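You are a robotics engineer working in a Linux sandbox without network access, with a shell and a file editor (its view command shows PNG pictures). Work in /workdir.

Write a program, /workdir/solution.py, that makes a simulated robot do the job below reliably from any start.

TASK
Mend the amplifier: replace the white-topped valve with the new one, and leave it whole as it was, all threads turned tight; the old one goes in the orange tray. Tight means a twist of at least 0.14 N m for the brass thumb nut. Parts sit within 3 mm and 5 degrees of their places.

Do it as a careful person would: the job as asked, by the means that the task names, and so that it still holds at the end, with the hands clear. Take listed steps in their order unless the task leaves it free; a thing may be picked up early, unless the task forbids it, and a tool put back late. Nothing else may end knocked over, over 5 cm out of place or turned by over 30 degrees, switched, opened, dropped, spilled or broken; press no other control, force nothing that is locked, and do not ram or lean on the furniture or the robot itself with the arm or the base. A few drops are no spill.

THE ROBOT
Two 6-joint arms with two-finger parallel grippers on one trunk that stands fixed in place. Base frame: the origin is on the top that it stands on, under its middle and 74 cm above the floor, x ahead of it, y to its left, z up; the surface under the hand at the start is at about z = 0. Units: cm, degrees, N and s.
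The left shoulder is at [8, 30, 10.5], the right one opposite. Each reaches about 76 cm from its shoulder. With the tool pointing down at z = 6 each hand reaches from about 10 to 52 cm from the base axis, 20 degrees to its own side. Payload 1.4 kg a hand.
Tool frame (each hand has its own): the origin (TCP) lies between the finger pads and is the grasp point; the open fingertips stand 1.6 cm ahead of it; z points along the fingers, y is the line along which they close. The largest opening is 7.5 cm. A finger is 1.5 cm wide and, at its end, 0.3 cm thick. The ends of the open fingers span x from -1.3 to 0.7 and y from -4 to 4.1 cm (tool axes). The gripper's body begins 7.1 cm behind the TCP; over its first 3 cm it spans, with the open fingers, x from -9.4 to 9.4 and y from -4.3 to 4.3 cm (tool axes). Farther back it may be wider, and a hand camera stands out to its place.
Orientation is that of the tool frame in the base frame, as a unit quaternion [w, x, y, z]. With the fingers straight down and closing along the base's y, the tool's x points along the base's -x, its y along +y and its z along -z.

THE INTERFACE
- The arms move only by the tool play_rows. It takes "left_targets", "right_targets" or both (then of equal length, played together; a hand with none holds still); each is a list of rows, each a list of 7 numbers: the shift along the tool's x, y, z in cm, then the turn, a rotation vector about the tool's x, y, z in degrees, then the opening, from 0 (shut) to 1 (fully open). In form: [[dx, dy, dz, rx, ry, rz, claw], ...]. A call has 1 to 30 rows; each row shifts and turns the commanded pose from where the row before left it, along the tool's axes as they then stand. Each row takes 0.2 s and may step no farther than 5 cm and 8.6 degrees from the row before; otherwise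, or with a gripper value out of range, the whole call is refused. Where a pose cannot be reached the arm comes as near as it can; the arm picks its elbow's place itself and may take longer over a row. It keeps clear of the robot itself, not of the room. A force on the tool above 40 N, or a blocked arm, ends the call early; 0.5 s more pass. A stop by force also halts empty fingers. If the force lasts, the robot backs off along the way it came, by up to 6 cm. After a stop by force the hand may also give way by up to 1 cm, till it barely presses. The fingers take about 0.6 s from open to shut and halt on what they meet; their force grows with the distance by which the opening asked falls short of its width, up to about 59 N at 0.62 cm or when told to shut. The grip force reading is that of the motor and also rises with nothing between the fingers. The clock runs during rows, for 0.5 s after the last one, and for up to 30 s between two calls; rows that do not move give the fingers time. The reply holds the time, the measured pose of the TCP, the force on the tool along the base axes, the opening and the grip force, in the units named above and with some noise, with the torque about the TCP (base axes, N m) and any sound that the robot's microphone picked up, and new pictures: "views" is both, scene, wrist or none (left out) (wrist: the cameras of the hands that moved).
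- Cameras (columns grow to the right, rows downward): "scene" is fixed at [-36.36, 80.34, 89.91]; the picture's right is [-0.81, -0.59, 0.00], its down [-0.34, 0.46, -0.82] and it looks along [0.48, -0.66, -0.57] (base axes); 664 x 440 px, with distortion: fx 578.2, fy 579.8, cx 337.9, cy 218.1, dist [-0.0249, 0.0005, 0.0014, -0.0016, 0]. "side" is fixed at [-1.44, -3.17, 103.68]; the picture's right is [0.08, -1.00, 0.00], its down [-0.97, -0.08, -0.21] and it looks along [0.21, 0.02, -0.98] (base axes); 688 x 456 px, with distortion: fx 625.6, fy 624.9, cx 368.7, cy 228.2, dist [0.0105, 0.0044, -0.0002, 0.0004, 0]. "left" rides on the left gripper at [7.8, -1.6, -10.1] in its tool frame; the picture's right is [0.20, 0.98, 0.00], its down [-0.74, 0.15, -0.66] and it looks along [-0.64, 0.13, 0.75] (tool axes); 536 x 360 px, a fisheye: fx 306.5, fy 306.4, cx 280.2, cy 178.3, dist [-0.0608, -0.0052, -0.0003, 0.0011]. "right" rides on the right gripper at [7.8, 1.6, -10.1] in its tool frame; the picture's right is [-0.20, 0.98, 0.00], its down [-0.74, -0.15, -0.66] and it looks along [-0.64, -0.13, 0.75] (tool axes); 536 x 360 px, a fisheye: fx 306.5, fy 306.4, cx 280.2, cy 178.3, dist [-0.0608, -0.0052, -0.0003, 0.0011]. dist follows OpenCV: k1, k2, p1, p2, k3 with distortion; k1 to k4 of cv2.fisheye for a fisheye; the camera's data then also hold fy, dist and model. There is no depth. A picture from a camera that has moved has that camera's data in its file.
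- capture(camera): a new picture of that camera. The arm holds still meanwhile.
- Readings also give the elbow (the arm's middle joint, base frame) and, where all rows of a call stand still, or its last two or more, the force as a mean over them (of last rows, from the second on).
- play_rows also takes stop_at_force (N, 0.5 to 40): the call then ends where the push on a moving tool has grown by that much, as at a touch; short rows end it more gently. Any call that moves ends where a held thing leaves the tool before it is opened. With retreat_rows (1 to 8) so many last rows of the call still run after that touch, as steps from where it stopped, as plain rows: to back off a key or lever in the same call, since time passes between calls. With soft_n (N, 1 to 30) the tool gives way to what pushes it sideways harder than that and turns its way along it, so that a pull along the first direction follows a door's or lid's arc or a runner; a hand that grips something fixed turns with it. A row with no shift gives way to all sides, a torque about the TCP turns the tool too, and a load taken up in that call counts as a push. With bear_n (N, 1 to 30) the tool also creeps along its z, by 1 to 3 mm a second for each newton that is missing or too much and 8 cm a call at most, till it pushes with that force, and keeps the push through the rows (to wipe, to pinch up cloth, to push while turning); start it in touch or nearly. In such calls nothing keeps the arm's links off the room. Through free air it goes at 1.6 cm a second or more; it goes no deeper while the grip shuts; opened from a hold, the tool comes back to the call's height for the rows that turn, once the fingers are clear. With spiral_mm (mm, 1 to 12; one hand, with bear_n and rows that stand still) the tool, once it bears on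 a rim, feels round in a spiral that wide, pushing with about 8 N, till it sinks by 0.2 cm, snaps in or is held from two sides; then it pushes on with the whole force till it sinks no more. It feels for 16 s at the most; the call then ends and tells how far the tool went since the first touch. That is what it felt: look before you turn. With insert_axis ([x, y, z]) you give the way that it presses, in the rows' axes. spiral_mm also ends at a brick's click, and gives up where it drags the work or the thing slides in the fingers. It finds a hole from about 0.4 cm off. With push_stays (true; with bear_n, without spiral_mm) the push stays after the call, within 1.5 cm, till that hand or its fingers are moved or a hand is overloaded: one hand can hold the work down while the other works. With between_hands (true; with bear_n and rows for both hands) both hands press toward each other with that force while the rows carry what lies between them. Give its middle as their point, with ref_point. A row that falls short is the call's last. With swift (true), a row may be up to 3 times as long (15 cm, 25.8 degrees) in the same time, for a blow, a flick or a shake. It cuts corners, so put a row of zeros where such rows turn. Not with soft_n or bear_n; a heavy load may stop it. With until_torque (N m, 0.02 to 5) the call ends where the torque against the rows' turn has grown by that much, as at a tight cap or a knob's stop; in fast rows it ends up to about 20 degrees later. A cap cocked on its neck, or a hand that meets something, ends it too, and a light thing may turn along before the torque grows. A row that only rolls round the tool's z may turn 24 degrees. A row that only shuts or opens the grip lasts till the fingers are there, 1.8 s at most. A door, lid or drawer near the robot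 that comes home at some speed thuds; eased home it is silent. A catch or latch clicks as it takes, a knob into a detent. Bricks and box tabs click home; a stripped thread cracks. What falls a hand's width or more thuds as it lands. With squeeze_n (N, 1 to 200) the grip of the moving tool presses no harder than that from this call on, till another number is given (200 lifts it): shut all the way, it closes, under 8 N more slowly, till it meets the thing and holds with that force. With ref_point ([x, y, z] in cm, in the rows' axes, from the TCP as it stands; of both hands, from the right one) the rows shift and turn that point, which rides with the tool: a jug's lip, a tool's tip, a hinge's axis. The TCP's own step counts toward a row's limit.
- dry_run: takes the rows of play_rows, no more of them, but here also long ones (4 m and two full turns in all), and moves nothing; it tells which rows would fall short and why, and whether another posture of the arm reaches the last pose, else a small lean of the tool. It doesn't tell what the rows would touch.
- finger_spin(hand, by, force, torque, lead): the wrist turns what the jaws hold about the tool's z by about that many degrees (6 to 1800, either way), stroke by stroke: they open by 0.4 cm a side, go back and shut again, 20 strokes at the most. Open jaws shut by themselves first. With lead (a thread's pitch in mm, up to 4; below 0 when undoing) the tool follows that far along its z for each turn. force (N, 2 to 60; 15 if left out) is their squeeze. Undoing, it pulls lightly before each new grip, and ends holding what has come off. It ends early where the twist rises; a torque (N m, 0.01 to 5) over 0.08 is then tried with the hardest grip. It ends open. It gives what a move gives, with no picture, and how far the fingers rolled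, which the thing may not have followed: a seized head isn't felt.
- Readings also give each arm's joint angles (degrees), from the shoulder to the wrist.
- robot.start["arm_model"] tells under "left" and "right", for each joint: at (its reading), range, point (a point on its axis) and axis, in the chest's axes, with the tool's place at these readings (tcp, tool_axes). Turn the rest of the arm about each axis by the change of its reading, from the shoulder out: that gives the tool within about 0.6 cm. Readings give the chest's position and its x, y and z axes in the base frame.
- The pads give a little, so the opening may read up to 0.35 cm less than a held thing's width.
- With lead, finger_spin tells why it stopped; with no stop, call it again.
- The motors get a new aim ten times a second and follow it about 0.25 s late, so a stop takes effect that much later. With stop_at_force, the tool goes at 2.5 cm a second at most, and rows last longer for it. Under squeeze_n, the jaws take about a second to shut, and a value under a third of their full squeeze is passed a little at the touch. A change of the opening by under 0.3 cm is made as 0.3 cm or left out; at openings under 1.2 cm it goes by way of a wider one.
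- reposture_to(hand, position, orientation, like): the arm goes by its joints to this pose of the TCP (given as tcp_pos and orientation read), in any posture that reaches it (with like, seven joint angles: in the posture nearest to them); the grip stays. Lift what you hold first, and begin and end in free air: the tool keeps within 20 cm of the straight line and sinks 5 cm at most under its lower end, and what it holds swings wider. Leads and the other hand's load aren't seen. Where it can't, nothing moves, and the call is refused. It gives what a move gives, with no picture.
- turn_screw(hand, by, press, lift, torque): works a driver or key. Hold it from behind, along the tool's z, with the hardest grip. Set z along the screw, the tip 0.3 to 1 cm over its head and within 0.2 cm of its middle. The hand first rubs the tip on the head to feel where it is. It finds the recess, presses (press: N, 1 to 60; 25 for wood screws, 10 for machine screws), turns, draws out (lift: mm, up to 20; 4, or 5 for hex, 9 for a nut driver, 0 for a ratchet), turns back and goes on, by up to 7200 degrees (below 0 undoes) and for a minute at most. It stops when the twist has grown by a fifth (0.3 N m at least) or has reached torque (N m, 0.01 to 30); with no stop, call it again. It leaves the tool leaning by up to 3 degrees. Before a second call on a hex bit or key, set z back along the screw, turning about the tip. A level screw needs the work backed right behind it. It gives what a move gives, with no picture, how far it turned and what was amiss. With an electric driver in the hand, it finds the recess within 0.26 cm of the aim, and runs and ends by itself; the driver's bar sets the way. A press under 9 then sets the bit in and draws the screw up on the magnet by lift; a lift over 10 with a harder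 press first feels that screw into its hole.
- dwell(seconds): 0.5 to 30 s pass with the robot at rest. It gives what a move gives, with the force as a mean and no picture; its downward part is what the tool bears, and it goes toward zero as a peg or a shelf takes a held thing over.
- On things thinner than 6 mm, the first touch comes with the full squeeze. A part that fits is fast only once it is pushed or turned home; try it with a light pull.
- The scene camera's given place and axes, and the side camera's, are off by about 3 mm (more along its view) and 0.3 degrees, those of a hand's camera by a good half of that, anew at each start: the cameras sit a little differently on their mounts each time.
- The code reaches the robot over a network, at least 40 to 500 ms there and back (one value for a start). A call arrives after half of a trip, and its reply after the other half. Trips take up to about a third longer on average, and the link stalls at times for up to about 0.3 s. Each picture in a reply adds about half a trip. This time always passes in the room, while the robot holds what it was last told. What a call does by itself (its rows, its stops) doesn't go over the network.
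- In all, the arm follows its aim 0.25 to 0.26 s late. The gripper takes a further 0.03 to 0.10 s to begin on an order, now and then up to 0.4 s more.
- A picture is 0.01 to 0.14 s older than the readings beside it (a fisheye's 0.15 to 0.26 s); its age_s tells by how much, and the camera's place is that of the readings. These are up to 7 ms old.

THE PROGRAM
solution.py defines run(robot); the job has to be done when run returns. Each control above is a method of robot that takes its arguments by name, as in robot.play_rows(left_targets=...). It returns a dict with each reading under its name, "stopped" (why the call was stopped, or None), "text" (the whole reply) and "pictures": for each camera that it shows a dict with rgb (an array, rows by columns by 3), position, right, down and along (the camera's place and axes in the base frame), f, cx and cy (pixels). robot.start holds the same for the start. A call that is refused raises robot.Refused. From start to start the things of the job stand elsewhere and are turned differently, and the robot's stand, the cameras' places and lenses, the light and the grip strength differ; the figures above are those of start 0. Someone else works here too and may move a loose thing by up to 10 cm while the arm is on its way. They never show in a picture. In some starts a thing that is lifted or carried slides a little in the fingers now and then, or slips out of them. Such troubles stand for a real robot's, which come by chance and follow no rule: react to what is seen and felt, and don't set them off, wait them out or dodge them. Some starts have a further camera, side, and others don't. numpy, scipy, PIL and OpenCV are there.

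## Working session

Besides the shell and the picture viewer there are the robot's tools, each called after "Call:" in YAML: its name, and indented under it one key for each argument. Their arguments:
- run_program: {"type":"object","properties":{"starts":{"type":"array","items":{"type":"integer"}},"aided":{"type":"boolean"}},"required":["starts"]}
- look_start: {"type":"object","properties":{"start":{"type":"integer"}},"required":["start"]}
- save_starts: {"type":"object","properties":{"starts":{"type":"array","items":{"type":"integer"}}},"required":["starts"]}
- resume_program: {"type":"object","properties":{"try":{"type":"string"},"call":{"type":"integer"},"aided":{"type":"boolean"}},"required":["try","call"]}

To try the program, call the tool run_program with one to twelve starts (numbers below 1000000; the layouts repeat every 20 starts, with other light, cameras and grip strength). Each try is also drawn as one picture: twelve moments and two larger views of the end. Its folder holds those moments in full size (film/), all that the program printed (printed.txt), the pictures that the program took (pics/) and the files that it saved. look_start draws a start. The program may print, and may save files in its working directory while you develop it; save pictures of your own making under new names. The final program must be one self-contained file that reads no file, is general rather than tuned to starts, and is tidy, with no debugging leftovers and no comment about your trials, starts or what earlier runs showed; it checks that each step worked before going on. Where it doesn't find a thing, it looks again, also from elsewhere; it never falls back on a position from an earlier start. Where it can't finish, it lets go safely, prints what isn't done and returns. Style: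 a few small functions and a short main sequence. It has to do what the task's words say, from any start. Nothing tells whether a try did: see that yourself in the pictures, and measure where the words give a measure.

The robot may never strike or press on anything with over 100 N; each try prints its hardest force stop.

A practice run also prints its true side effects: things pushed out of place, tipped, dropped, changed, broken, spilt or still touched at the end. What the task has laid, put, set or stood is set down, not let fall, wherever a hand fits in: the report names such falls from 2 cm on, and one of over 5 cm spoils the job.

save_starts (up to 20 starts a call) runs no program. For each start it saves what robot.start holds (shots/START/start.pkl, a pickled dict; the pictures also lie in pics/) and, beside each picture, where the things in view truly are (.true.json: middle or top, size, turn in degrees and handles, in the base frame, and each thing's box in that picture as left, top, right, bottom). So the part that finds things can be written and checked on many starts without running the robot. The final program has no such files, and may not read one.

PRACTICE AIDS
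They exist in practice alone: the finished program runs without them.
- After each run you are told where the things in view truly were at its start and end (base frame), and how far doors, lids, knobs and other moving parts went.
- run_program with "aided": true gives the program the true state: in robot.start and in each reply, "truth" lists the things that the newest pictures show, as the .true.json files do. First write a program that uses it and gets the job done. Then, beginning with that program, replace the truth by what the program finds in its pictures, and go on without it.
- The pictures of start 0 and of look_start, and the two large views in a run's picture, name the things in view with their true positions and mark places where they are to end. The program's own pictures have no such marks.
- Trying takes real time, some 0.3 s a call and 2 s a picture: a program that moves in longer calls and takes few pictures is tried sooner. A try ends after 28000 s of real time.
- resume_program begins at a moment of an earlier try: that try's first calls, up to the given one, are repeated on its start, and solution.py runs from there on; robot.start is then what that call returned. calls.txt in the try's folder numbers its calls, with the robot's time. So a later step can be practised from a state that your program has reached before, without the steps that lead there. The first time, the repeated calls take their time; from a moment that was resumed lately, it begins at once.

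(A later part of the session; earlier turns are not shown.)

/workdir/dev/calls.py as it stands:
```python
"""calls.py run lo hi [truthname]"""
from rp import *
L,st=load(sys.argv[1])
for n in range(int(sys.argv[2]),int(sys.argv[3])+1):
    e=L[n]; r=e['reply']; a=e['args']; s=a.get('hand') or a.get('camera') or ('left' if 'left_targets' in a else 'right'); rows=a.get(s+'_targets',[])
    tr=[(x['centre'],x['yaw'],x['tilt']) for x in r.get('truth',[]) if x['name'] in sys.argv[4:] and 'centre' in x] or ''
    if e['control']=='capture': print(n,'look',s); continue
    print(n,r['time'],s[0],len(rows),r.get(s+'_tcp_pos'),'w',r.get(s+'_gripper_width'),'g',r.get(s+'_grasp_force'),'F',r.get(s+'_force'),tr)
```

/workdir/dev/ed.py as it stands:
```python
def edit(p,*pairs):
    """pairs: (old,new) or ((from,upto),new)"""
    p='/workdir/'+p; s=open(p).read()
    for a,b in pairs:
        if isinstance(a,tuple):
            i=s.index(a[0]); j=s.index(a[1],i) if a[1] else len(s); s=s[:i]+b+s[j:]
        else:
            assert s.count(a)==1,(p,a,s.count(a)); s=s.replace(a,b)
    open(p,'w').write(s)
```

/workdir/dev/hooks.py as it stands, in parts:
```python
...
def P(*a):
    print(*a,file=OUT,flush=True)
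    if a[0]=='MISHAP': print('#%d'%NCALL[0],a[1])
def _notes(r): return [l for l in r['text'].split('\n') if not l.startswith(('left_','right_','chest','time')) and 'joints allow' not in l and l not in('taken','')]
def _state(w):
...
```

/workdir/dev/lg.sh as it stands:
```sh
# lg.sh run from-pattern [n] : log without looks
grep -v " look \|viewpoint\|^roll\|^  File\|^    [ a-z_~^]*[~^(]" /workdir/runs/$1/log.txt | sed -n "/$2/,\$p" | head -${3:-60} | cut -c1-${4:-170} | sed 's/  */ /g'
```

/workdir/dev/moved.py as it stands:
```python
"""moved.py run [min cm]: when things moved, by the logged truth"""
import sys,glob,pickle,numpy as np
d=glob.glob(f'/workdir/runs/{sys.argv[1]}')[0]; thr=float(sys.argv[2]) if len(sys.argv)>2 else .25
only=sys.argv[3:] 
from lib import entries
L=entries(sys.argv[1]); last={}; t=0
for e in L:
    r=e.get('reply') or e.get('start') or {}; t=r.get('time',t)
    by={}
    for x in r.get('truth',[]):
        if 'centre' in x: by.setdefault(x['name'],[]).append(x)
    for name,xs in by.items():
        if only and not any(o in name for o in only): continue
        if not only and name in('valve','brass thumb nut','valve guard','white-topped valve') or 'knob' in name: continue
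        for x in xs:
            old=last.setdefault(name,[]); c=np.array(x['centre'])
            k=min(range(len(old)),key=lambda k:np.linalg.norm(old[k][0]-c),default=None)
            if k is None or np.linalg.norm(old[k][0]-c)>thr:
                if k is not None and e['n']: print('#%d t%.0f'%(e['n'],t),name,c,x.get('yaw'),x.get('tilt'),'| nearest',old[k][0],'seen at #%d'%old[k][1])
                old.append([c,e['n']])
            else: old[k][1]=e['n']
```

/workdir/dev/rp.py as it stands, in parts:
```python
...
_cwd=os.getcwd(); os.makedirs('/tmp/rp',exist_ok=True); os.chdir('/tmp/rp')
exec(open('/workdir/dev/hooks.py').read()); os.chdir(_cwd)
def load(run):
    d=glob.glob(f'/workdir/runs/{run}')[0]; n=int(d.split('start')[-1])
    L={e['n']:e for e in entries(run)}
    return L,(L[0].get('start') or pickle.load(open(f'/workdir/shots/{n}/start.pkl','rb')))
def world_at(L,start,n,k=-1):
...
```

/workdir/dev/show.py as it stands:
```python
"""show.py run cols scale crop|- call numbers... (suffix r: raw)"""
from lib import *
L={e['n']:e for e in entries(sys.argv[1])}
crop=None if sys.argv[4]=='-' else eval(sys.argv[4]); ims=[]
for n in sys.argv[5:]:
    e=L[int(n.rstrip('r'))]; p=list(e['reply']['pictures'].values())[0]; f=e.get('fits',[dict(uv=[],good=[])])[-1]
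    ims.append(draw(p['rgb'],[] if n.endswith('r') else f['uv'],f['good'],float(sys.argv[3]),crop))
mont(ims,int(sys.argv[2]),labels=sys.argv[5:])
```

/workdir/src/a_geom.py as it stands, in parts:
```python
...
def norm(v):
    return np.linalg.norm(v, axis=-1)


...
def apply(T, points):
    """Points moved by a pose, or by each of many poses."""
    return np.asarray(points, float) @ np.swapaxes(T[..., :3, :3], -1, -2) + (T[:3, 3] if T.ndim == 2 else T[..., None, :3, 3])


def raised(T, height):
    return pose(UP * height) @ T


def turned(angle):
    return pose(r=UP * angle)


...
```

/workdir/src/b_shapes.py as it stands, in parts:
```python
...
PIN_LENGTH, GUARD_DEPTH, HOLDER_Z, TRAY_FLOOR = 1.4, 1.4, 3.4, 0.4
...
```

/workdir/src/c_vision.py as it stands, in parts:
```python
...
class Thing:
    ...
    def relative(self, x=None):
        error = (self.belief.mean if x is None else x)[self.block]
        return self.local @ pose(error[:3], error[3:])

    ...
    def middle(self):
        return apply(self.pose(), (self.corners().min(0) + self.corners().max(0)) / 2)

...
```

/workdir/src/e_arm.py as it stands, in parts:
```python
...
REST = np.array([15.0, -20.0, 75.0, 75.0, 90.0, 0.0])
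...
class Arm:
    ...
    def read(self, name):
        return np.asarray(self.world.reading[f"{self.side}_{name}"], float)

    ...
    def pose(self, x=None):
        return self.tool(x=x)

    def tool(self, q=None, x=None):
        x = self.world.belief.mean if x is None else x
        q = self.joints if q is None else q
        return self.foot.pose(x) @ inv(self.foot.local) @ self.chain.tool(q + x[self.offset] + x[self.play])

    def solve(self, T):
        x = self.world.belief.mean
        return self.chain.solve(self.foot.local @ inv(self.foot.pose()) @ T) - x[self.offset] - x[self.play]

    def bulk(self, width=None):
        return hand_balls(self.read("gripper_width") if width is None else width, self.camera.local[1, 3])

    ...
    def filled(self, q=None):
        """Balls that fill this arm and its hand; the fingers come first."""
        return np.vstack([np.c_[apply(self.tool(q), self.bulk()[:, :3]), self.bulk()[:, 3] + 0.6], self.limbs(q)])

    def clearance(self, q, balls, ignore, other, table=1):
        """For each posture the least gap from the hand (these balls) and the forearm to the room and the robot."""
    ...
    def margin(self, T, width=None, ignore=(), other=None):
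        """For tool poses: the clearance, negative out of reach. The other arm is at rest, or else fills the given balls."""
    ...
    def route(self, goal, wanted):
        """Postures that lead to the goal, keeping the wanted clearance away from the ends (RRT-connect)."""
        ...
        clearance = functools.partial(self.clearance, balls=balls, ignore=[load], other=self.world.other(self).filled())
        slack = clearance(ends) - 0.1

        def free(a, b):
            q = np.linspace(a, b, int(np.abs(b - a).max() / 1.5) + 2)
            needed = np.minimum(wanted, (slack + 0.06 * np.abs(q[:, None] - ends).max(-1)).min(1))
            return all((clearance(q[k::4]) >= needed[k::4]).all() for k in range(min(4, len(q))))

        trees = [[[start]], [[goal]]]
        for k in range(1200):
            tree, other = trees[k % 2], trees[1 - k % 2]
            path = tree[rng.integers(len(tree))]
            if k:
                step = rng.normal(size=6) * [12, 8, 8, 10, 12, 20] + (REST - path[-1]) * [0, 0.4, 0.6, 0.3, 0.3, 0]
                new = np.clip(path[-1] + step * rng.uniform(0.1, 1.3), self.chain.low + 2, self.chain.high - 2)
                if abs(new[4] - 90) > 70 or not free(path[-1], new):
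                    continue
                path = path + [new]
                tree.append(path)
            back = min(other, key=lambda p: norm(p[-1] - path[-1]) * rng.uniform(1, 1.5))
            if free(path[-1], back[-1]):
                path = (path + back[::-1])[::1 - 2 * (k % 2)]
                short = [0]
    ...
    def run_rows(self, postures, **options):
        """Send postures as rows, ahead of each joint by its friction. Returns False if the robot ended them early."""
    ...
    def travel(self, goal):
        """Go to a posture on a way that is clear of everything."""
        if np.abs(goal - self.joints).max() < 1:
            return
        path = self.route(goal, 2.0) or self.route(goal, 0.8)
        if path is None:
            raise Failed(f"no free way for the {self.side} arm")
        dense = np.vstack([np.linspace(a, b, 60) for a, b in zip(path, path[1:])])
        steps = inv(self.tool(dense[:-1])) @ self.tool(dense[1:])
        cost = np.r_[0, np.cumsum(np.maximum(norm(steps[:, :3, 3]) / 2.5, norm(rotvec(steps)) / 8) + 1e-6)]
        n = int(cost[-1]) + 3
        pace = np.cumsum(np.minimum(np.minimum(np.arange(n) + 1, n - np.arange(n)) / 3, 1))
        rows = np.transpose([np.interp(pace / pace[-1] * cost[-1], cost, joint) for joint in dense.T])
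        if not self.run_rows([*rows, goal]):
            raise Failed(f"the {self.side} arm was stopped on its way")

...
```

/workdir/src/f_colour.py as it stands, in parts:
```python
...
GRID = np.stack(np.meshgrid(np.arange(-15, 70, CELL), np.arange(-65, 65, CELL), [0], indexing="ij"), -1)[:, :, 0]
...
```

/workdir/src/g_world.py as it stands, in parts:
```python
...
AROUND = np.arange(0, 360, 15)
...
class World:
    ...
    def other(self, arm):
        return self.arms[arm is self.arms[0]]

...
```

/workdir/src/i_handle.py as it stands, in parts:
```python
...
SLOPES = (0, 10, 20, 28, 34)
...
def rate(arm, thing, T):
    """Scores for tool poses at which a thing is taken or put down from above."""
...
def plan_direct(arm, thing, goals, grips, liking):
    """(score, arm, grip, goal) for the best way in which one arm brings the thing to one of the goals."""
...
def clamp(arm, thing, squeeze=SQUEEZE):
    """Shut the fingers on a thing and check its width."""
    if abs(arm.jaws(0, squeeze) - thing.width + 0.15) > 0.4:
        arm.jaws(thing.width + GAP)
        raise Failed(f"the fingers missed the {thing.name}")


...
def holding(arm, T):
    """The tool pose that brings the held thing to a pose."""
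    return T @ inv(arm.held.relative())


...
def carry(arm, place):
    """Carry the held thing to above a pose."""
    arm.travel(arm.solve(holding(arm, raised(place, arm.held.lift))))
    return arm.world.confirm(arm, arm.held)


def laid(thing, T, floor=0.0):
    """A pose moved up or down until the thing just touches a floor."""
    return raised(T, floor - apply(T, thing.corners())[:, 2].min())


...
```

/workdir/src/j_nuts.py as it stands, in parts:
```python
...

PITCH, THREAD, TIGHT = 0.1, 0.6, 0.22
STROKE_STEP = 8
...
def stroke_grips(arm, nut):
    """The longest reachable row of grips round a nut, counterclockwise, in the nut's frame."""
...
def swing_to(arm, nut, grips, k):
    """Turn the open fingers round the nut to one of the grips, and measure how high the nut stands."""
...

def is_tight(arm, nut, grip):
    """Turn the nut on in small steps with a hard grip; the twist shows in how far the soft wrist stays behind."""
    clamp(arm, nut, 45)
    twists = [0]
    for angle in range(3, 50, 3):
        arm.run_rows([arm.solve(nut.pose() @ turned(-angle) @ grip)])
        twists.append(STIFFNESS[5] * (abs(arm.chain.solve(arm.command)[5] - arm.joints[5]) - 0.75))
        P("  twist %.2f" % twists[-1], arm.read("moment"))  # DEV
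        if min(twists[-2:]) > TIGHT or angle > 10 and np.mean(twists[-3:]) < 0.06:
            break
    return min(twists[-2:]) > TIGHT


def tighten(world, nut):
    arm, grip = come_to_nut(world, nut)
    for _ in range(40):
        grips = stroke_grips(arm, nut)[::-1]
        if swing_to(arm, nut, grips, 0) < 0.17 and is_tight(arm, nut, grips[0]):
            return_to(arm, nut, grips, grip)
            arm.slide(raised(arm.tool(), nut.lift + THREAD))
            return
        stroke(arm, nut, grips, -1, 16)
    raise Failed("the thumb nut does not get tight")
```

View /workdir/runs/020_start14/film.png

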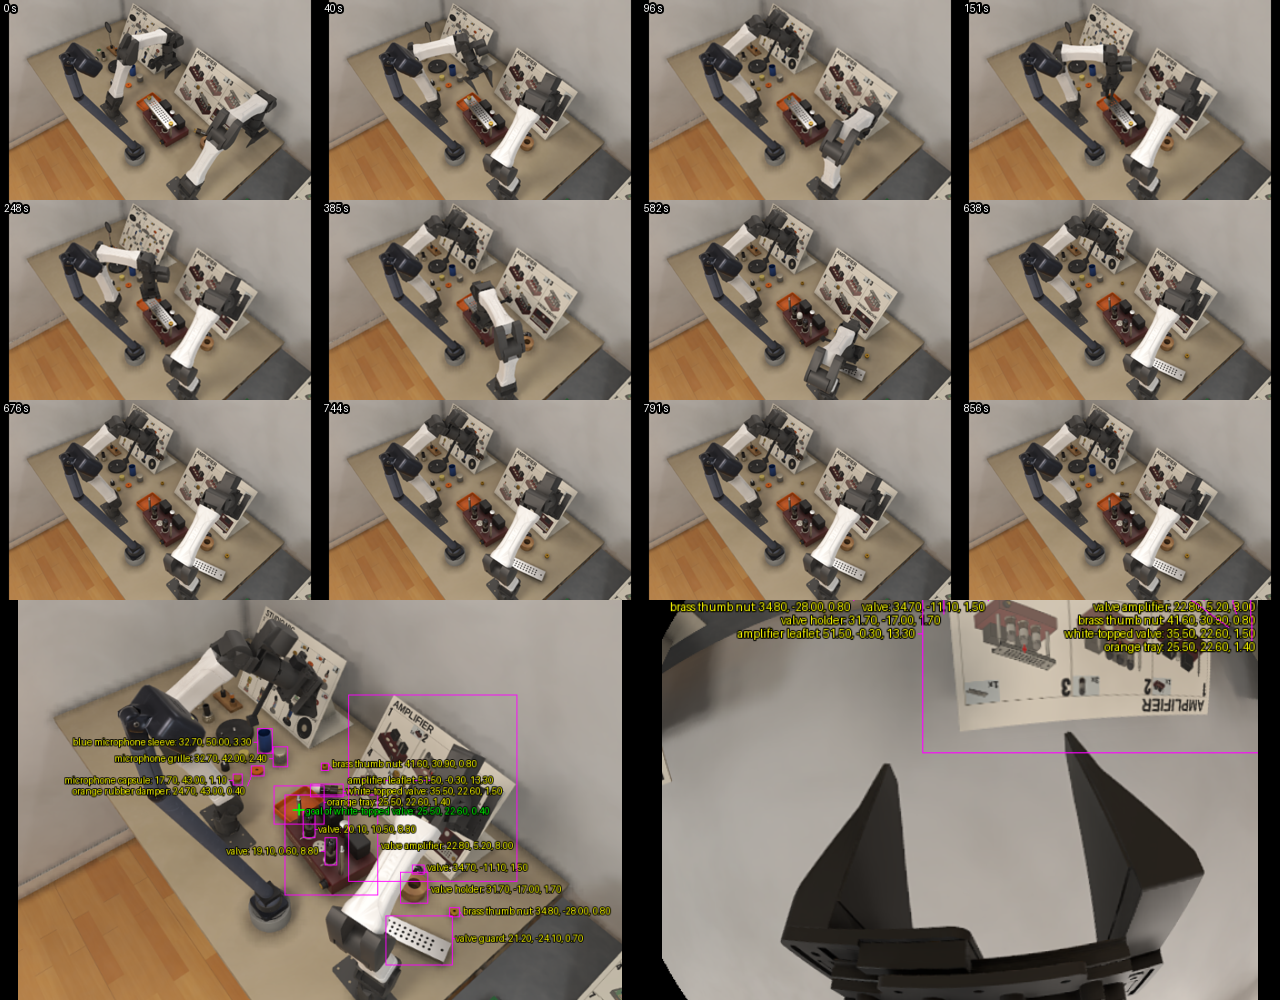

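```bash
cd /workdir/dev; cat > /tmp/a.py <<'E'
from rp import *
import time
L,st=load('020_start14')
w,arm,view=world_at(L,st,330)
print(arm.side,arm.held and arm.held.name,[a.joints for a in w.arms])
valve=arm.held
places=w.tray.pose() @ [laid(valve, turned(yaw) @ pose(r=(0, -slope, 0)) @ valve.rests[0] @ turned(roll), TRAY_FLOOR) for yaw in (-110, -90, -70, 70, 90, 110) for slope in SLOPES for roll in AROUND]
s,a,grip,goal=plan_direct(arm,valve,places,valve.grips,lambda g,h:-3*g[...,2,2])
print(s,goal[:3,3],goal[:3,2])
sc=rate(arm,valve,places@grip); print(np.isfinite(sc).sum(), sorted(sc[np.isfinite(sc)])[::-1][:10])
q=arm.solve(holding(arm,raised(goal,valve.lift))); print(q, arm.chain.low,arm.chain.high)
balls=arm.bulk(3); b2=np.vstack([balls, np.c_[apply(valve.relative(), valve.balls[:, :3]), valve.balls[:, 3]]])
o=w.other(arm).filled()
for qq in np.linspace(arm.joints,q,12): print(qq,arm.clearance(qq[None],balls,[valve],o),arm.clearance(qq[None],b2,[valve],o))
for h in range(0,12,2):
    qq=arm.solve(holding(arm,raised(goal,valve.lift+h))); print(h,qq,arm.clearance(qq[None],b2,[valve],o))
t=time.time(); print(arm.route(q,2.0),arm.route(q,.8),time.time()-t)
E
PYTHONPATH=. python3 /tmp/a.py 2>&1 | head -40
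```

```text
Traceback (most recent call last):
  File "/tmp/a.py", line 1, in <module>
    from rp import *
  File "/workdir/dev/rp.py", line 2, in <module>
    from lib import *
  File "/workdir/dev/lib.py", line 3, in <module>
    for f in sorted(glob.glob('/workdir/src/[a-y]*.py')): exec(compile(open(f).read(),f,'exec'))
                                                          ~~~~^^^^^^^^^^^^^^^^^^^^^^^^^^^^^^^^^^
  File "/workdir/src/a_geom.py", line 10, in <module>
    import cv2
ModuleNotFoundError: No module named 'cv2'
```

```bash
cd /workdir/dev; cp /tmp/a.py a1.py; python3 a1.py 2>&1 | head -40
```

```text
left valve [array([ 62.05,   6.09,  89.15,  79.98,  87.77, -16.65]), array([ 15.1 , -19.54,  73.73,  74.59,  90.56,  -0.08])]
-4.364553810008084 [30.31 25.48  1.13] [-0.76 -0.32  0.56]
5 [np.float64(-2.6869750990822587), np.float64(-2.7852951853408987), np.float64(-3.2079747174432236), np.float64(-3.2565238208924807), np.float64(-3.345951529663104)]
[ 59.64 -36.79 147.07  57.26 147.95  93.31] [-148.  -88.    2.  -88.    2. -118.] [173. 118. 175.  88. 178. 118.]
[ 62.05   6.09  89.15  79.98  87.77 -16.65] [3.07] [1.95]
[61.83  2.19 94.42 77.91 93.24 -6.65] [1.23] [0.01]
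[61.61 -1.7  99.68 75.85 98.72  3.34] [0.26] [-1.78]
[ 61.39  -5.6  104.95  73.78 104.19  13.34] [-0.36] [-2.04]
[ 61.17  -9.5  110.21  71.72 109.66  23.34] [-1.08] [-1.08]
[ 60.95 -13.4  115.48  69.65 115.13  33.33] [-0.32] [-0.96]
[ 60.74 -17.3  120.74  67.59 120.6   43.33] [0.07] [-1.42]
[ 60.52 -21.2  126.01  65.52 126.07  53.32] [-0.75] [-0.75]
[ 60.3  -25.1  131.27  63.46 131.54  63.32] [-1.06] [-1.06]
[ 60.08 -29.   136.54  61.39 137.01  73.32] [-1.07] [-1.07]
[ 59.86 -32.89 141.8   59.33 142.48  83.31] [-0.5] [-0.5]
[ 59.64 -36.79 147.07  57.26 147.95  93.31] [0.24] [0.24]
0 [ 59.64 -36.79 147.07  57.26 147.95  93.31] [0.24]
2 [ 59.45 -37.35 142.73  61.86 147.91  92.96] [0.37]
4 [ 59.26 -37.43 138.24  66.14 147.87  92.61] [0.97]
6 [ 59.07 -37.1  133.58  70.18 147.83  92.27] [1.74]
8 [ 58.88 -36.43 128.75  74.05 147.79  91.92] [2.98]
10 [ 58.69 -35.46 123.74  77.8  147.75  91.58] [4.23]
None None 11.102432012557983
```

```bash
cd /workdir/dev; python3 - <<'E'
from ed import *
edit('src/j_nuts.py',
('PITCH, THREAD, TIGHT = 0.1, 0.6, 0.22','PITCH, THREAD = 0.1, 0.6\nTIGHT, IDLE_TWIST = 0.17, 0.09'),
(('def is_tight','def tighten'),'''def twist(arm, nut):
    """The torque (N m) with which a nut resists being screwed on, beyond the friction of the wrist."""
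    moment = arm.read("moment") + np.cross(arm.tool()[:3, 3] - nut.middle(), arm.read("force")) / 100
    return moment[2] - IDLE_TWIST


def is_tight(arm, nut, grip):
    """Turn the nut on in small steps with a hard grip, until it proves to be loose or tight."""
    clamp(arm, nut, 45)
    twists = []
    for angle in range(3, 43, 3):
        arm.run_rows([arm.solve(nut.pose() @ turned(-angle) @ grip)])
        twists.append(twist(arm, nut))
        if len(twists) > 3 and not TIGHT / 3 < np.mean(twists[-4:]) < TIGHT:
            break
    P("  twists", np.array(twists))  # DEV
    arm.run_rows([arm.solve(nut.pose() @ turned(-angle - 5) @ grip)])
    return np.mean(twists[-4:]) >= TIGHT


'''),
('''    for _ in range(40):
        grips = stroke_grips(arm, nut)[::-1]
        if swing_to(arm, nut, grips, 0) < 0.17 and''','''    for count in range(40):
        grips = stroke_grips(arm, nut)[::-1]
        if swing_to(arm, nut, grips, 0) < 0.15 + count / 200 and'''))
edit('src/e_arm.py',
('slack + 0.06 * np.abs','slack + 0.03 * wanted * np.abs'),
('''                new = np.clip(path[-1]''','''                if rng.random() < 0.2:
                    step = np.nan_to_num(self.solve(raised(self.tool(path[-1]), 8)) - path[-1])
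                new = np.clip(path[-1]'''),
('self.route(goal, 2.0) or self.route(goal, 0.8)','self.route(goal, 2.0) or self.route(goal, 0.8) or self.route(goal, 0.4)'))
edit('src/i_handle.py',
('''    arm.travel(arm.solve(holding(arm, raised(place, arm.held.lift))))''','''    arm.world.other(arm).travel(REST)
    arm.travel(arm.solve(holding(arm, raised(place, arm.held.lift))))'''))
edit('dev/hooks.py',("'chest','time'))","'chest','time','stops so far'))"))
E
sed -n 72,108p ../src/j_nuts.py; python3 a1.py | tail -2 | cut -c1-600; grep -m2 "stops so far" ../runs/020_start10/log.txt | cut -c1-300
```

```text
        grips = stroke_grips(arm, nut)
        heights.append(swing_to(arm, nut, grips, 0))
        stroke(arm, nut, grips, 1, 40 if heights[-1] < 0.2 else SQUEEZE)
        if min(heights[-3:]) > THREAD - 0.13 or len(heights) % 8 == 0 and heights[-1] < heights[-6] + 0.1:
            return_to(arm, nut, grips, grip)
            if comes_off(arm, nut):
                arm.slide(raised(arm.tool(), 0.6))
                return world.confirm(arm, nut)
    raise Failed("the thumb nut does not come off")


def twist(arm, nut):
    """The torque (N m) with which a nut resists being screwed on, beyond the friction of the wrist."""
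    moment = arm.read("moment") + np.cross(arm.tool()[:3, 3] - nut.middle(), arm.read("force")) / 100
    return moment[2] - IDLE_TWIST


def is_tight(arm, nut, grip):
    """Turn the nut on in small steps with a hard grip, until it proves to be loose or tight."""
    clamp(arm, nut, 45)
    twists = []
    for angle in range(3, 43, 3):
        arm.run_rows([arm.solve(nut.pose() @ turned(-angle) @ grip)])
        twists.append(twist(arm, nut))
        if len(twists) > 3 and not TIGHT / 3 < np.mean(twists[-4:]) < TIGHT:
            break
    P("  twists", np.array(twists))  # DEV
    arm.run_rows([arm.solve(nut.pose() @ turned(-angle - 5) @ grip)])
    return np.mean(twists[-4:]) >= TIGHT


def tighten(world, nut):
    arm, grip = come_to_nut(world, nut)
    for count in range(40):
        grips = stroke_grips(arm, nut)[::-1]
        if swing_to(arm, nut, grips, 0) < 0.15 + count / 200 and is_tight(arm, nut, grips[0]):
            return_to(arm, nut, grips, grip)
10 [ 58.69 -35.46 123.74  77.8  147.75  91.58] [4.23]
[array([ 62.05,   6.09,  89.15,  79.98,  87.77, -16.65]), array([ 59.31,   5.8 ,  80.6 ,  84.32,  89.15, -24.59]), array([-131.69,  -39.36,   70.68,   80.83,  110.38,  -98.45]), array([ 59.64, -36.79, 147.07,  57.26, 147.95,  93.31])] None 6.73663330078125
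  #366 play_rows 780.8 ['heard: snap', 'stops so far: 1, the hardest at 40 N', 'stopped in row 3 (right hand): the force on the tool passed its limit at 40 N (the readings are from after the stop); the commanded pose is now the measured one']
  #368 reposture_to 782.6 ['stops so far: 1, the hardest at 40 N']
```

```bash
cd /workdir/dev; bash lg.sh 020_start33 "put_in_tray 0" 200 200 | grep -v "misfit\|^pull" | head -60
```

```text
===== put_in_tray 0 t 637.6 call 308
direct valve -3.23 right [-0. 0.37 8.25] tilt 10 [47.67 20.06 1.04] lean 56
 #326 play_rows 666.4 ['heard: pop']
direct valve -2.40 right [0.01 0.34 8.24] tilt 10 [47.67 20.06 1.11] lean 56
MISHAP the tray is not where it was [('put_in_tray', 1639), ('confirm', 1014)]
===== put_in_tray 1 t 679.6 call 332
candidates amplifier [(0.5, 31.0, -3.5, 280), (0.38, 30.5, 0.0, 280), (0.38, 35.5, -7.5, 0), (0.37, 47.5, -38.5, 180)]
recognise amplifier [0.58]
candidates tray [(0.54, 40.0, 19.0, 180), (0.54, 42.5, 20.0, 90), (0.54, 42.0, 20.5, 270), (0.53, 40.0, 19.0, 0)]
recognise tray [0.34 0.04 0.59]
direct valve -2.40 right [0.01 0.33 8.23] tilt 10 [47.44 19.83 1.11] lean 56
MISHAP no free way for the right arm [('put_in_tray', 1641), ('find_again', 1694), ('white_in_tray', 1166), ('look_at', 1066), ('travel', 729)]
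===== put_in_tray 2 t 734.7 call 360
candidates amplifier [(0.51, 31.0, -4.0, 280), (0.39, 30.5, 0.0, 280), (0.39, 35.0, -7.5, 350), (0.38, 53.0, -47.0, 170)]
recognise amplifier [0.57]
candidates tray [(0.47, 40.5, 18.5, 0), (0.47, 42.5, 20.5, 270), (0.47, 40.5, 18.5, 180), (0.46, 46.5, 18.5, 0)]
recognise tray [0.24 0.55 0.54]
white area 10.1875
===== plug_in 0 t 790.7 call 380
direct new valve -inf left [ 0.26 -0.26 8.25] tilt 10 [28.07 -4.27 4. ] lean 0
handover -7.759449752566056 ('right', 'tilt 90 cam 1.0', array([ 34.62, -21.85, 23.11]), array([-0.09, 0.97, 0.21]), 'tilt 16 yaw -30')
direct new valve -inf left [0.56 0.95 5.43] tilt 90 [28.07 -4.27 4. ] lean 0
handover -3.8628545441768702 ('right', 'tilt 90 cam 1.0', array([41.63, -9.06, 23.76]), array([-0.92, 0.31, 0.23]), 'tilt 16 yaw -30')
direct new valve -1.79 left [ 0.39 -0.26 8.09] tilt 16 [28.07 -4.27 4. ] lean 0
 lowered new valve 0 1.18
 #459 play_rows 928.0 ['heard: snap']
===== put_guard_on 0 t 936.2 call 466
direct guard -1.65 right [0.45 0. 0.49] tilt 15 [28.11 -4.26 14.8 ] lean 0
MISHAP the guard is not where it was [('put_guard_on', 1665), ('bring', 1382), ('pick', 1349), ('reach', 1312), ('confirm', 1014)]
===== put_guard_on 1 t 947.2 call 471
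candidates amplifier [(0.48, 31.0, -4.0, 280), (0.38, 35.0, -7.5, 0), (0.38, 53.0, -44.5, 170), (0.37, 44.5, -45.5, 190)]
recognise amplifier [0.51]
candidates guard [(0.81, 26.5, -42.5, 180), (0.73, 26.5, -43.0, 0), (0.63, 54.5, -14.5, 270), (0.62, 54.5, 47.0, 270)]
recognise guard [1.07]
direct guard -inf left [-0.33 0. 0.55] tilt 30 [28.08 -4.26 14.8 ] lean 0
handover -inf []
direct guard -inf left [-0.33 0. 0.55] tilt 30 [ 23.93 -29.52 1.4 ] lean 0
handover -inf []
MISHAP no way to bring the guard to its place [('put_guard_on', 1665), ('bring', 1392), ('park', 1432), ('bring', 1395)]
===== put_guard_on 2 t 970.3 call 484
candidates amplifier [(0.48, 31.0, -4.0, 280), (0.38, 35.0, -7.5, 0), (0.38, 53.0, -44.5, 170), (0.37, 30.5, 0.0, 280)]
recognise amplifier [0.51]
candidates guard [(0.77, 26.5, -42.0, 180), (0.69, 26.5, -42.5, 0), (0.62, 52.0, -47.5, 180), (0.62, 54.5, 47.0, 270)]
recognise guard [1.03]
direct guard -inf left [-0.33 0. 0.55] tilt 30 [28.08 -4.27 14.8 ] lean 0
handover -inf []
direct guard -inf left [-0.33 0. 0.55] tilt 30 [15.69 35.02 1.4 ] lean 0
handover -inf []
MISHAP no way to bring the guard to its place [('put_guard_on', 1665), ('bring', 1392), ('park', 1432), ('bring', 1395)]
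===== put_guard_on 3 t 999.6 call 498
candidates amplifier [(0.48, 31.0, -4.0, 280), (0.39, 35.0, -7.5, 0), (0.38, 52.0, -44.5, 170), (0.37, 30.5, 0.0, 280)]
recognise amplifier [0.52]
candidates guard [(0.86, 26.5, -42.0, 180), (0.78, 26.5, -42.5, 0), (0.62, 54.5, 47.0, 270), (0.61, 59.0, -23.0, 0)]
recognise guard [1.07]
direct guard -inf left [-0.33 0. 0.55] tilt 30 [28.08 -4.26 14.8 ] lean 0
handover -inf []
direct guard -inf left [-0.33 0. 0.55] tilt 30 [ 16.8 -18.89 1.4 ] lean 0
handover -inf []
MISHAP no way to bring the guard to its place [('put_guard_on', 1665), ('bring', 1392), ('park', 1432), ('bring', 1395)]
===== put_guard_on 4 t 1023.0 call 511
```

```bash
cd /workdir/dev; cat >> a1.py <<'E'
qq=arm.solve(holding(arm,raised(goal,valve.lift+10)))
for a,b in ((qq,REST),(arm.joints,REST),(qq,np.array([59.3,5.8,80.6,84.3,89,-24.6]))):
    print(arm.clearance(np.linspace(a,b,20),b2,[valve],o))
path=np.array([arm.solve(holding(arm,raised(goal,valve.lift+h))) for h in np.arange(0,4,.25)])
print(arm.clearance(path,b2,[valve],o))
b3=np.vstack([arm.bulk(max(arm.opening, arm.read("gripper_width"))), b2[len(balls):]])
print(arm.clearance(path,b3,[valve],o))
E
python3 a1.py | tail -6 | cut -c1-400
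```

```text
[array([ 62.05,   6.09,  89.15,  79.98,  87.77, -16.65]), array([ 59.31,   5.8 ,  80.6 ,  84.32,  89.15, -24.59]), array([-131.69,  -39.36,   70.68,   80.83,  110.38,  -98.45]), array([ 59.64, -36.79, 147.07,  57.26, 147.95,  93.31])] None 9.631086826324463
[ 4.23  8.89  9.52 10.21 10.96 11.64 11.79 11.87 11.98 12.12 12.   11.84 11.66 11.23 10.87 10.6  10.44 10.29 10.12 10.12]
[ 1.95  1.85  1.79  1.84  1.92  2.5   3.6   4.72  5.87  7.04  8.84  8.96  8.84  8.27  7.83  7.66  7.81  8.28  9.13 10.12]
[4.23 4.03 3.5  2.91 2.85 2.06 1.6  1.45 0.82 0.63 0.61 0.52 0.78 1.37 0.83 0.55 0.67 1.2  1.72 2.33]
[0.24 0.24 0.24 0.24 0.24 0.24 0.24 0.24 0.37 0.49 0.49 0.49 0.49 0.49 0.49 0.72]
[0.24 0.24 0.24 0.24 0.24 0.24 0.24 0.24 0.37 0.49 0.49 0.49 0.49 0.49 0.49 0.72]
```

```bash
cd /workdir/dev; python3 - <<'E'
from ed import *
edit('src/e_arm.py',
('''                if rng.random() < 0.2:
                    step = np.nan_to_num(self.solve(raised(self.tool(path[-1]), 8)) - path[-1])
''',''),
('''        trees = [[[start]], [[goal]]]
''','''        def upwards(path):
            new = self.solve(raised(self.tool(path[-1]), 2.5))
            rises = len(path) < 6 and self.chain.room(new) > 0 and norm(new - path[-1]) < 25 and free(path[-1], new)
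            return [path] + (upwards(path + [new]) if rises else [])

        trees = [upwards([start]), upwards([goal])]
'''))
E
python3 a1.py | tail -6 | head -1| cut -c1-900
cat > a2.py <<'E'
from rp import *
L,st=load('020_start33')
w,arm,view=world_at(L,st,484)
g=w.guard; print(g.pose()[:3,3],g.pose()[:3,0])
arm=w.arms[1]; T=g.pose()@g.grips; q=arm.solve(T)
room=arm.chain.room(q); m=arm.margin(T,6.6,[g]); m2=arm.margin(raised(T,g.lift),6.6,[g])
cl=w.clutter; w.clutter=np.full((1,1,1),50.); m3=arm.margin(T,6.6,[g])
print(np.c_[room,m,m2,m3][room>0])
i=np.flatnonzero((GRID[::2,0,0]>10)&(GRID[::2,0,0]<42))[::2]; j=np.flatnonzero(GRID[0,::2,1]<-34)
print(GRID[0,::2,1][j].astype(int)); print(w.heights[np.ix_(i,j)])
E
python3 a2.py | head -70; python3 moved.py 020_start33 3 "valve guard" | head -20; cat ../src/f_colour.py | head -62
```

```text
None None 12.086029291152954
[ 26.35 -42.21   1.4 ] [-1.   -0.03  0.  ]
[[12.36 -1.92 -1.93  0.56]
 [16.58 -2.1  -2.11  0.64]
 [20.78 -2.28 -2.29  0.74]
 [24.95 -2.47 -2.47  0.86]
 [29.07 -2.65 -2.66  1.  ]
 [33.14 -2.84 -2.84  1.15]
 [37.14 -2.75 -2.75  1.32]
 [41.08 -2.24 -2.24  1.12]
 [43.92 -2.4  -2.4   0.93]
 [40.03 -2.58 -2.58  0.76]
 [36.19 -2.76 -2.76  0.61]
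 [32.39 -2.94 -2.94  0.47]
 [28.64 -3.11 -3.11  0.36]
 [24.96 -3.28 -3.28  0.27]
 [21.33 -3.44 -3.44  0.2 ]
 [ 3.72 -1.95 -1.94  0.56]
 [ 8.99 -1.95 -1.95  0.64]
 [14.21 -1.95 -1.95  0.74]
 [19.4  -1.95 -1.95  0.86]
 [24.56 -2.08 -2.08  1.  ]
 [29.69 -2.23 -2.23  1.15]
 [34.8  -2.38 -2.38  1.32]
 [39.89 -2.52 -2.53  1.12]
 [44.99 -2.66 -2.67  0.93]
 [50.09 -2.8  -2.8   0.76]
 [46.17 -2.38 -2.39  0.61]
 [41.51 -2.04 -2.05  0.47]
 [36.9  -2.15 -2.15  0.36]
 [32.33 -2.24 -2.24  0.27]
 [27.8  -2.31 -2.31  0.2 ]
 [18.8  -2.48 -2.49  0.56]
 [15.44 -4.5  -4.5   0.56]
 [22.09 -2.65 -2.66  0.64]
 [17.22 -4.5  -4.5   0.64]
 [25.3  -2.41 -2.42  0.74]
 [12.12 -4.5  -4.5   0.74]
 [28.41 -2.17 -2.18  0.86]
 [ 7.   -4.5  -4.5   0.86]
 [31.42 -2.38 -2.38  1.  ]
 [ 2.09 -4.5  -4.5   0.5 ]
 [34.29 -2.62 -2.62  1.15]
 [37.02 -2.86 -2.86  1.32]
 [37.62 -3.11 -3.11  1.12]
 [34.66 -3.36 -3.36  0.93]
 [31.78 -3.62 -3.62  0.76]
 [28.99 -3.89 -3.88  0.61]
 [26.32 -4.16 -4.15  0.47]
 [23.78 -4.44 -4.43  0.36]
 [21.4  -4.5  -4.5   0.27]
 [19.21 -4.5  -4.5   0.2 ]]
[-65 -64 -63 -62 -61 -60 -59 -58 -57 -56 -55 -54 -53 -52 -51 -50 -49 -48 -47 -46 -45 -44 -43 -42 -41 -40 -39 -38 -37 -36 -35]
[[28 28 28 28 28 28 28 28 28 28 28 28 28 28 28 28 28 28 28 28  0  0  0  0  0  0  0  0  0  0  0]
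 [28 28 28 28 28 28 28 28 28 28 28 28 28 28 28 28 28 28 28 28  0  0  0  0  0  0  0  0  0  0  0]
 [28 28 28 28 28 28 28 28 28 28 28 28 28 28 28 28 28 28 28  0  0  0  0  0  0  0  0  0  0  0  0]
 [28 28 28 28 28 28 28 28 28 28 28 28 28 28 28 28 28 28 28  0  0  0  0  0  0  0  0  0  0  0  0]
 [28 28 28 28 28 28 28 28 28 28 28 28 28 28 28 28 28 28 28  0  0  0  0  0  0  0  0  0  0  0  0]
 [28 28 28 28 28 28 28 28 28 28 28 28 28 28 28 28 28 28 28  0  0  0  0  0  0  0  0  0  0  0  0]
 [28 28 28 28 28 28 28 28 28 28 28 28 28 28 28 28 28 28 28  0  0  0  0  0  0  0  0  0  0  0  0]
 [28 28 28 28 28 28 28 28 28 28 28 28 28 28 28 28 28 28 28  0  0  0  0  0  0  0  0  0  0  0  0]
 [28 28 28 28 28 28 28 28 28 28 28 28 28 28 28 28 28 28 28  0  0  0  0  0  0  0  0  0  0  0  0]
 [28 28 28 28 28 28 28 28 28 28 28 28 28 28 28 28 28 28 28  0  0  0  0  0  0  0  0  0  0  0  0]
 [28 28 28 28 28 28 28 28 28 28 28 28 28 28 28 28 28 28 28  0  0  0  0  0  0  0  0  0  0  0  0]
 [28 28 28 28 28 28 28 28 28 28 28 28 28 28 28 28 28 28 28  0  0  0  0  0  0  0  0  0  0  0  0]
 [28 28 28 28 28 28 28 28 28 28 28 28 28 28 28 28 28 28 28  0  0  0  0  0  0  0  0  0  0  0  0]
 [28 28 28 28 28 28 28 28 28 28 28 28 28 28 28 28 28 28 28 28  0  0  0  0  0  0  0  0  0  0  0]
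 [28 28 28 28 28 28 28 28 28 28 28 28 28 28 28 28 28 28 28 28  0  0  0  0  0  0  0  0  0  0  0]
 [28 28 28 28 28 28 28 28 28 28 28 28 28 28 28 28 28 28 28 28  0  0  0  0  0  0  0  0  0  0  0]]
#287 t598 valve guard [28.1 -4.5 17.4] -79.0 0 | nearest [28.3 -4.2 14.1] seen at #286
#289 t606 valve guard [ 29.1 -35.4   4.2] -176.0 0 | nearest [28.3 -4.2 14.1] seen at #286
#292 t609 valve guard [ 28.9 -35.2   1. ] -176.0 1 | nearest [ 29.1 -35.4   4.2] seen at #291
#470 t947 valve guard [ 26.7 -42.    0.7] -178.0 0 | nearest [ 28.9 -35.2   1. ] seen at #469
# ---------------------------------------------------------------- colours on the table

CELL, TALLEST = 0.5, 28
GRID = np.stack(np.meshgrid(np.arange(-15, 70, CELL), np.arange(-65, 65, CELL), [0], indexing="ij"), -1)[:, :, 0]
WORKSPACE = (abs(GRID[..., 0] - 33) < 27) & (abs(GRID[..., 1]) < 48) & (norm(abs(GRID) - [3, 30, 0]) > 10)
TABLE = tones(COLOURS["table"])


def colour_cast(view):
    """How far the most common colour of the table's top is from the supposed one."""
    seen, inside = view.probe(view.tones, GRID)
    seen, cast = seen[inside & (abs(GRID[..., 0] - 20) < 25) & (abs(GRID[..., 1]) < 48)] - TABLE, np.zeros(3)
    for width in (0.12, 0.08, 0.05, 0.04, 0.03, 0.03):
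        cast = np.average(seen, 0, np.exp(-0.5 * (norm((seen - cast) * [0.4, 1, 1]) / width) ** 2) + 1e-12)
    return cast.astype(np.float32)


def likeness(seen, colour):
    tone = tones(COLOURS[colour])
    off = norm((seen - tone) * [0.4 if colour in ("table", "metal") else 1, 1, 1])
    return np.exp(-0.5 * (off / (0.05 + 0.3 * norm(tone - TABLE))) ** 2)


def bare_table(view):
    off = cv2.GaussianBlur(view.tones, (0, 0), 1) - TABLE
    alike = (norm(off[..., 1:]) < 0.042) & (abs(off[..., 0] + 0.04) < 0.17)
    patches, _ = ndimage.label(ndimage.binary_opening(alike, iterations=2))
    return np.float32((patches > 0) & (np.bincount(patches.ravel()) > 1200)[patches])


def carve(heights, view):
    """Lower the heights, one for each square cm, to where the view sees the bare table past them."""
    levels = np.arange(TALLEST)[:, None, None]
    bare, inside = view.probe(ndimage.minimum_filter(bare_table(view), 5), GRID[::2, ::2] + levels[..., None] * UP)
    return np.where(inside & (bare > 0.9), np.minimum(levels, heights), heights).min(0)


def depth_image(view, things):
    uv = np.mgrid[2:view.size[1]:4, 2:view.size[0]:4][::-1].transpose(1, 2, 0)
    depth = first_hits(view, things, uv.reshape(-1, 2))[1].reshape(uv.shape[:2])
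    return cv2.resize(np.float32(depth), view.size, interpolation=cv2.INTER_NEAREST)


def top_view(thing):
    """For each colour the points at which it shows from above, when the thing lies on the table."""
    rest, eye = thing.rests[0], UP * 500
    corners = apply(rest, thing.corners())
    low, high = corners.min(0) - 1.2, corners.max(0) + 1.2
    step = norm(high - low) / 45
    ground = np.array([(x, y, 0) for x in np.arange(low[0], high[0], step) for y in np.arange(low[1], high[1], step)])
    rays = unit(ground - eye)
    depths = np.array([solid.depth(apply(inv(rest), eye), rays @ rest[:3, :3]) for solid in thing.solids] + [norm(ground - eye)])
    colours = np.array([solid.colour for solid in thing.solids] + ["table"])[depths.argmin(0)]
    points = eye + rays * depths.min(0)[:, None]
    return {colour: points[colours == colour] for colour in sorted(set(colours) - {"glass", "hole", "bore", "ivory"})}


def candidates(views, thing):
    """The places on the table (poses) where the views best show the colours of the thing."""
    images = [np.dstack([view.tones, view.depth, bare_table(view)]) for view in views]

    @functools.cache
```

```bash
cd /workdir/dev; sed -i 's/print(arm.route(q,2.0),arm.route(q,.8),time.time()-t)/print(arm.route(q,.4),time.time()-t)/' a1.py; python3 a1.py | tail -6 | head -1| cut -c1-900; grep -n "#33[0-9] look\|#34[0-9] look\|#35[0-9] look\|#37[5-9] look\|#380 look" ../runs/020_start33/log.txt | grep tray | cut -c1-150 | head -20; python3 show.py 020_start33 2 1 - 332 347 350 380 2>&1 | tail -3
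```

```text
[array([ 62.05,   6.09,  89.15,  79.98,  87.77, -16.65]), array([ 70.56, -29.68,  91.23,  64.52, 124.95,  89.57]), array([ 59.17, -37.31, 135.93,  68.19, 147.85,  92.44]), array([ 59.4 , -37.41, 141.62,  62.95, 147.9 ,  92.88]), array([ 59.64, -36.79, 147.07,  57.26, 147.95,  93.31])] 0.10910630226135254
170:  #332 look ri ampli 0.64/55 valve 0.00/0 valve 0.00/0 tray 0.31/144
172:  #332 look ri ampli 0.67/54 valve 0.00/0 valve 0.00/0 tray 0.31/144
187:  #348 look le tray 0.83/122
191:  #351 look ri ampli 0.53/59 valve 0.00/0 valve 0.00/0 tray 0.61/144
192:  #351 look ri ampli 0.61/59 valve 0.00/0 valve 0.00/0 tray 0.32/142
209:  #377 look le tray 0.59/122
211:  #380 look le tray 0.66/112
    e=L[int(n.rstrip('r'))]; p=list(e['reply']['pictures'].values())[0]; f=e.get('fits',[dict(uv=[],good=[])])[-1]
                               ~~~~~~~~~~~~~~~~~~~~~~~~~~~~~~~~~~~~~^^^
IndexError: list index out of range
```

```bash
cd /workdir/dev; python3 show.py 020_start33 2 1.2 - 332 348 351 380 2>&1 | tail -3; grep "^  #34[0-9] look\|^  #37[0-9] look" ../runs/020_start33/log.txt | cut -c1-120; python3 moved.py 020_start33 0.2 "orange tray" | head -5; python3 calls.py 020_start33 352 358 "orange tray" "white-topped valve" | cut -c1-200
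```

```text
  #340 look sc ampli 0.55/277
  #341 look sc ampli 0.69/190 valve 0.96/26 valve 0.88/33
  #342 look si ampli 0.64/115 valve 0.33/12 valve 0.00/0
  #342 look si ampli 0.64/115 valve 0.00/0
  #345 look le ampli 0.92/77 valve 0.00/0 valve 0.00/0
  #348 look le tray 0.83/122
  #370 look sc ampli 0.68/189 valve 0.88/26 valve 0.82/33
  #371 look si ampli 0.65/115 valve 0.23/13 valve 0.00/0
  #371 look si ampli 0.65/115 valve 0.00/0
  #374 look le ampli 0.12/57 valve 0.00/0 valve 0.00/0
  #374 look le valve 0.00/0 valve 0.00/0
  #377 look le tray 0.59/122
352 723.7 r 5 [40.31, 20.2, 7.55] w 2.81 g 21.7 F [-5.1, -5.3, 3.6] [([43.4, 20.0, 5.3], 153.0, 57), ([42.7, 20.0, 1.4], -90.0, 0)]
353 724.9 r 2 [40.44, 20.28, 7.45] w 2.81 g 22.1 F [-6.4, -12.0, -0.2] [([43.5, 20.1, 5.2], 153.0, 57), ([42.7, 20.0, 1.4], -90.0, 0)]
354 726.0 r 2 [40.47, 20.26, 7.47] w 2.81 g 21.7 F [-1.7, 3.3, 3.7] [([43.5, 20.1, 5.2], 153.0, 57), ([42.7, 20.0, 1.4], -90.0, 0)]
355 727.2 r 2 [40.56, 20.23, 7.24] w 2.81 g 21.8 F [-5.7, -9.1, 0.1] [([43.6, 20.1, 5.0], 153.0, 56), ([42.7, 20.0, 1.4], -90.0, 0)]
356 728.5 r 2 [40.57, 20.04, 7.01] w 2.81 g 22.0 F [-6.5, -13.8, -1.0] [([43.6, 19.8, 4.8], 154.0, 56), ([42.7, 20.0, 1.4], -90.0, 0)]
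357 729.7 r 2 [40.75, 20.08, 7.02] w 2.81 g 21.6 F [-3.4, 0.7, 1.9] [([43.8, 19.9, 4.8], 153.0, 57), ([42.7, 20.0, 1.4], -90.0, 0)]
358 731.5 r 5 [41.3, 19.62, 6.14] w 2.81 g 21.8 F [-1.0, 0.0, 2.7] [([44.4, 19.3, 3.8], 153.0, 56), ([42.8, 20.0, 1.4], -90.0, 0)]
```

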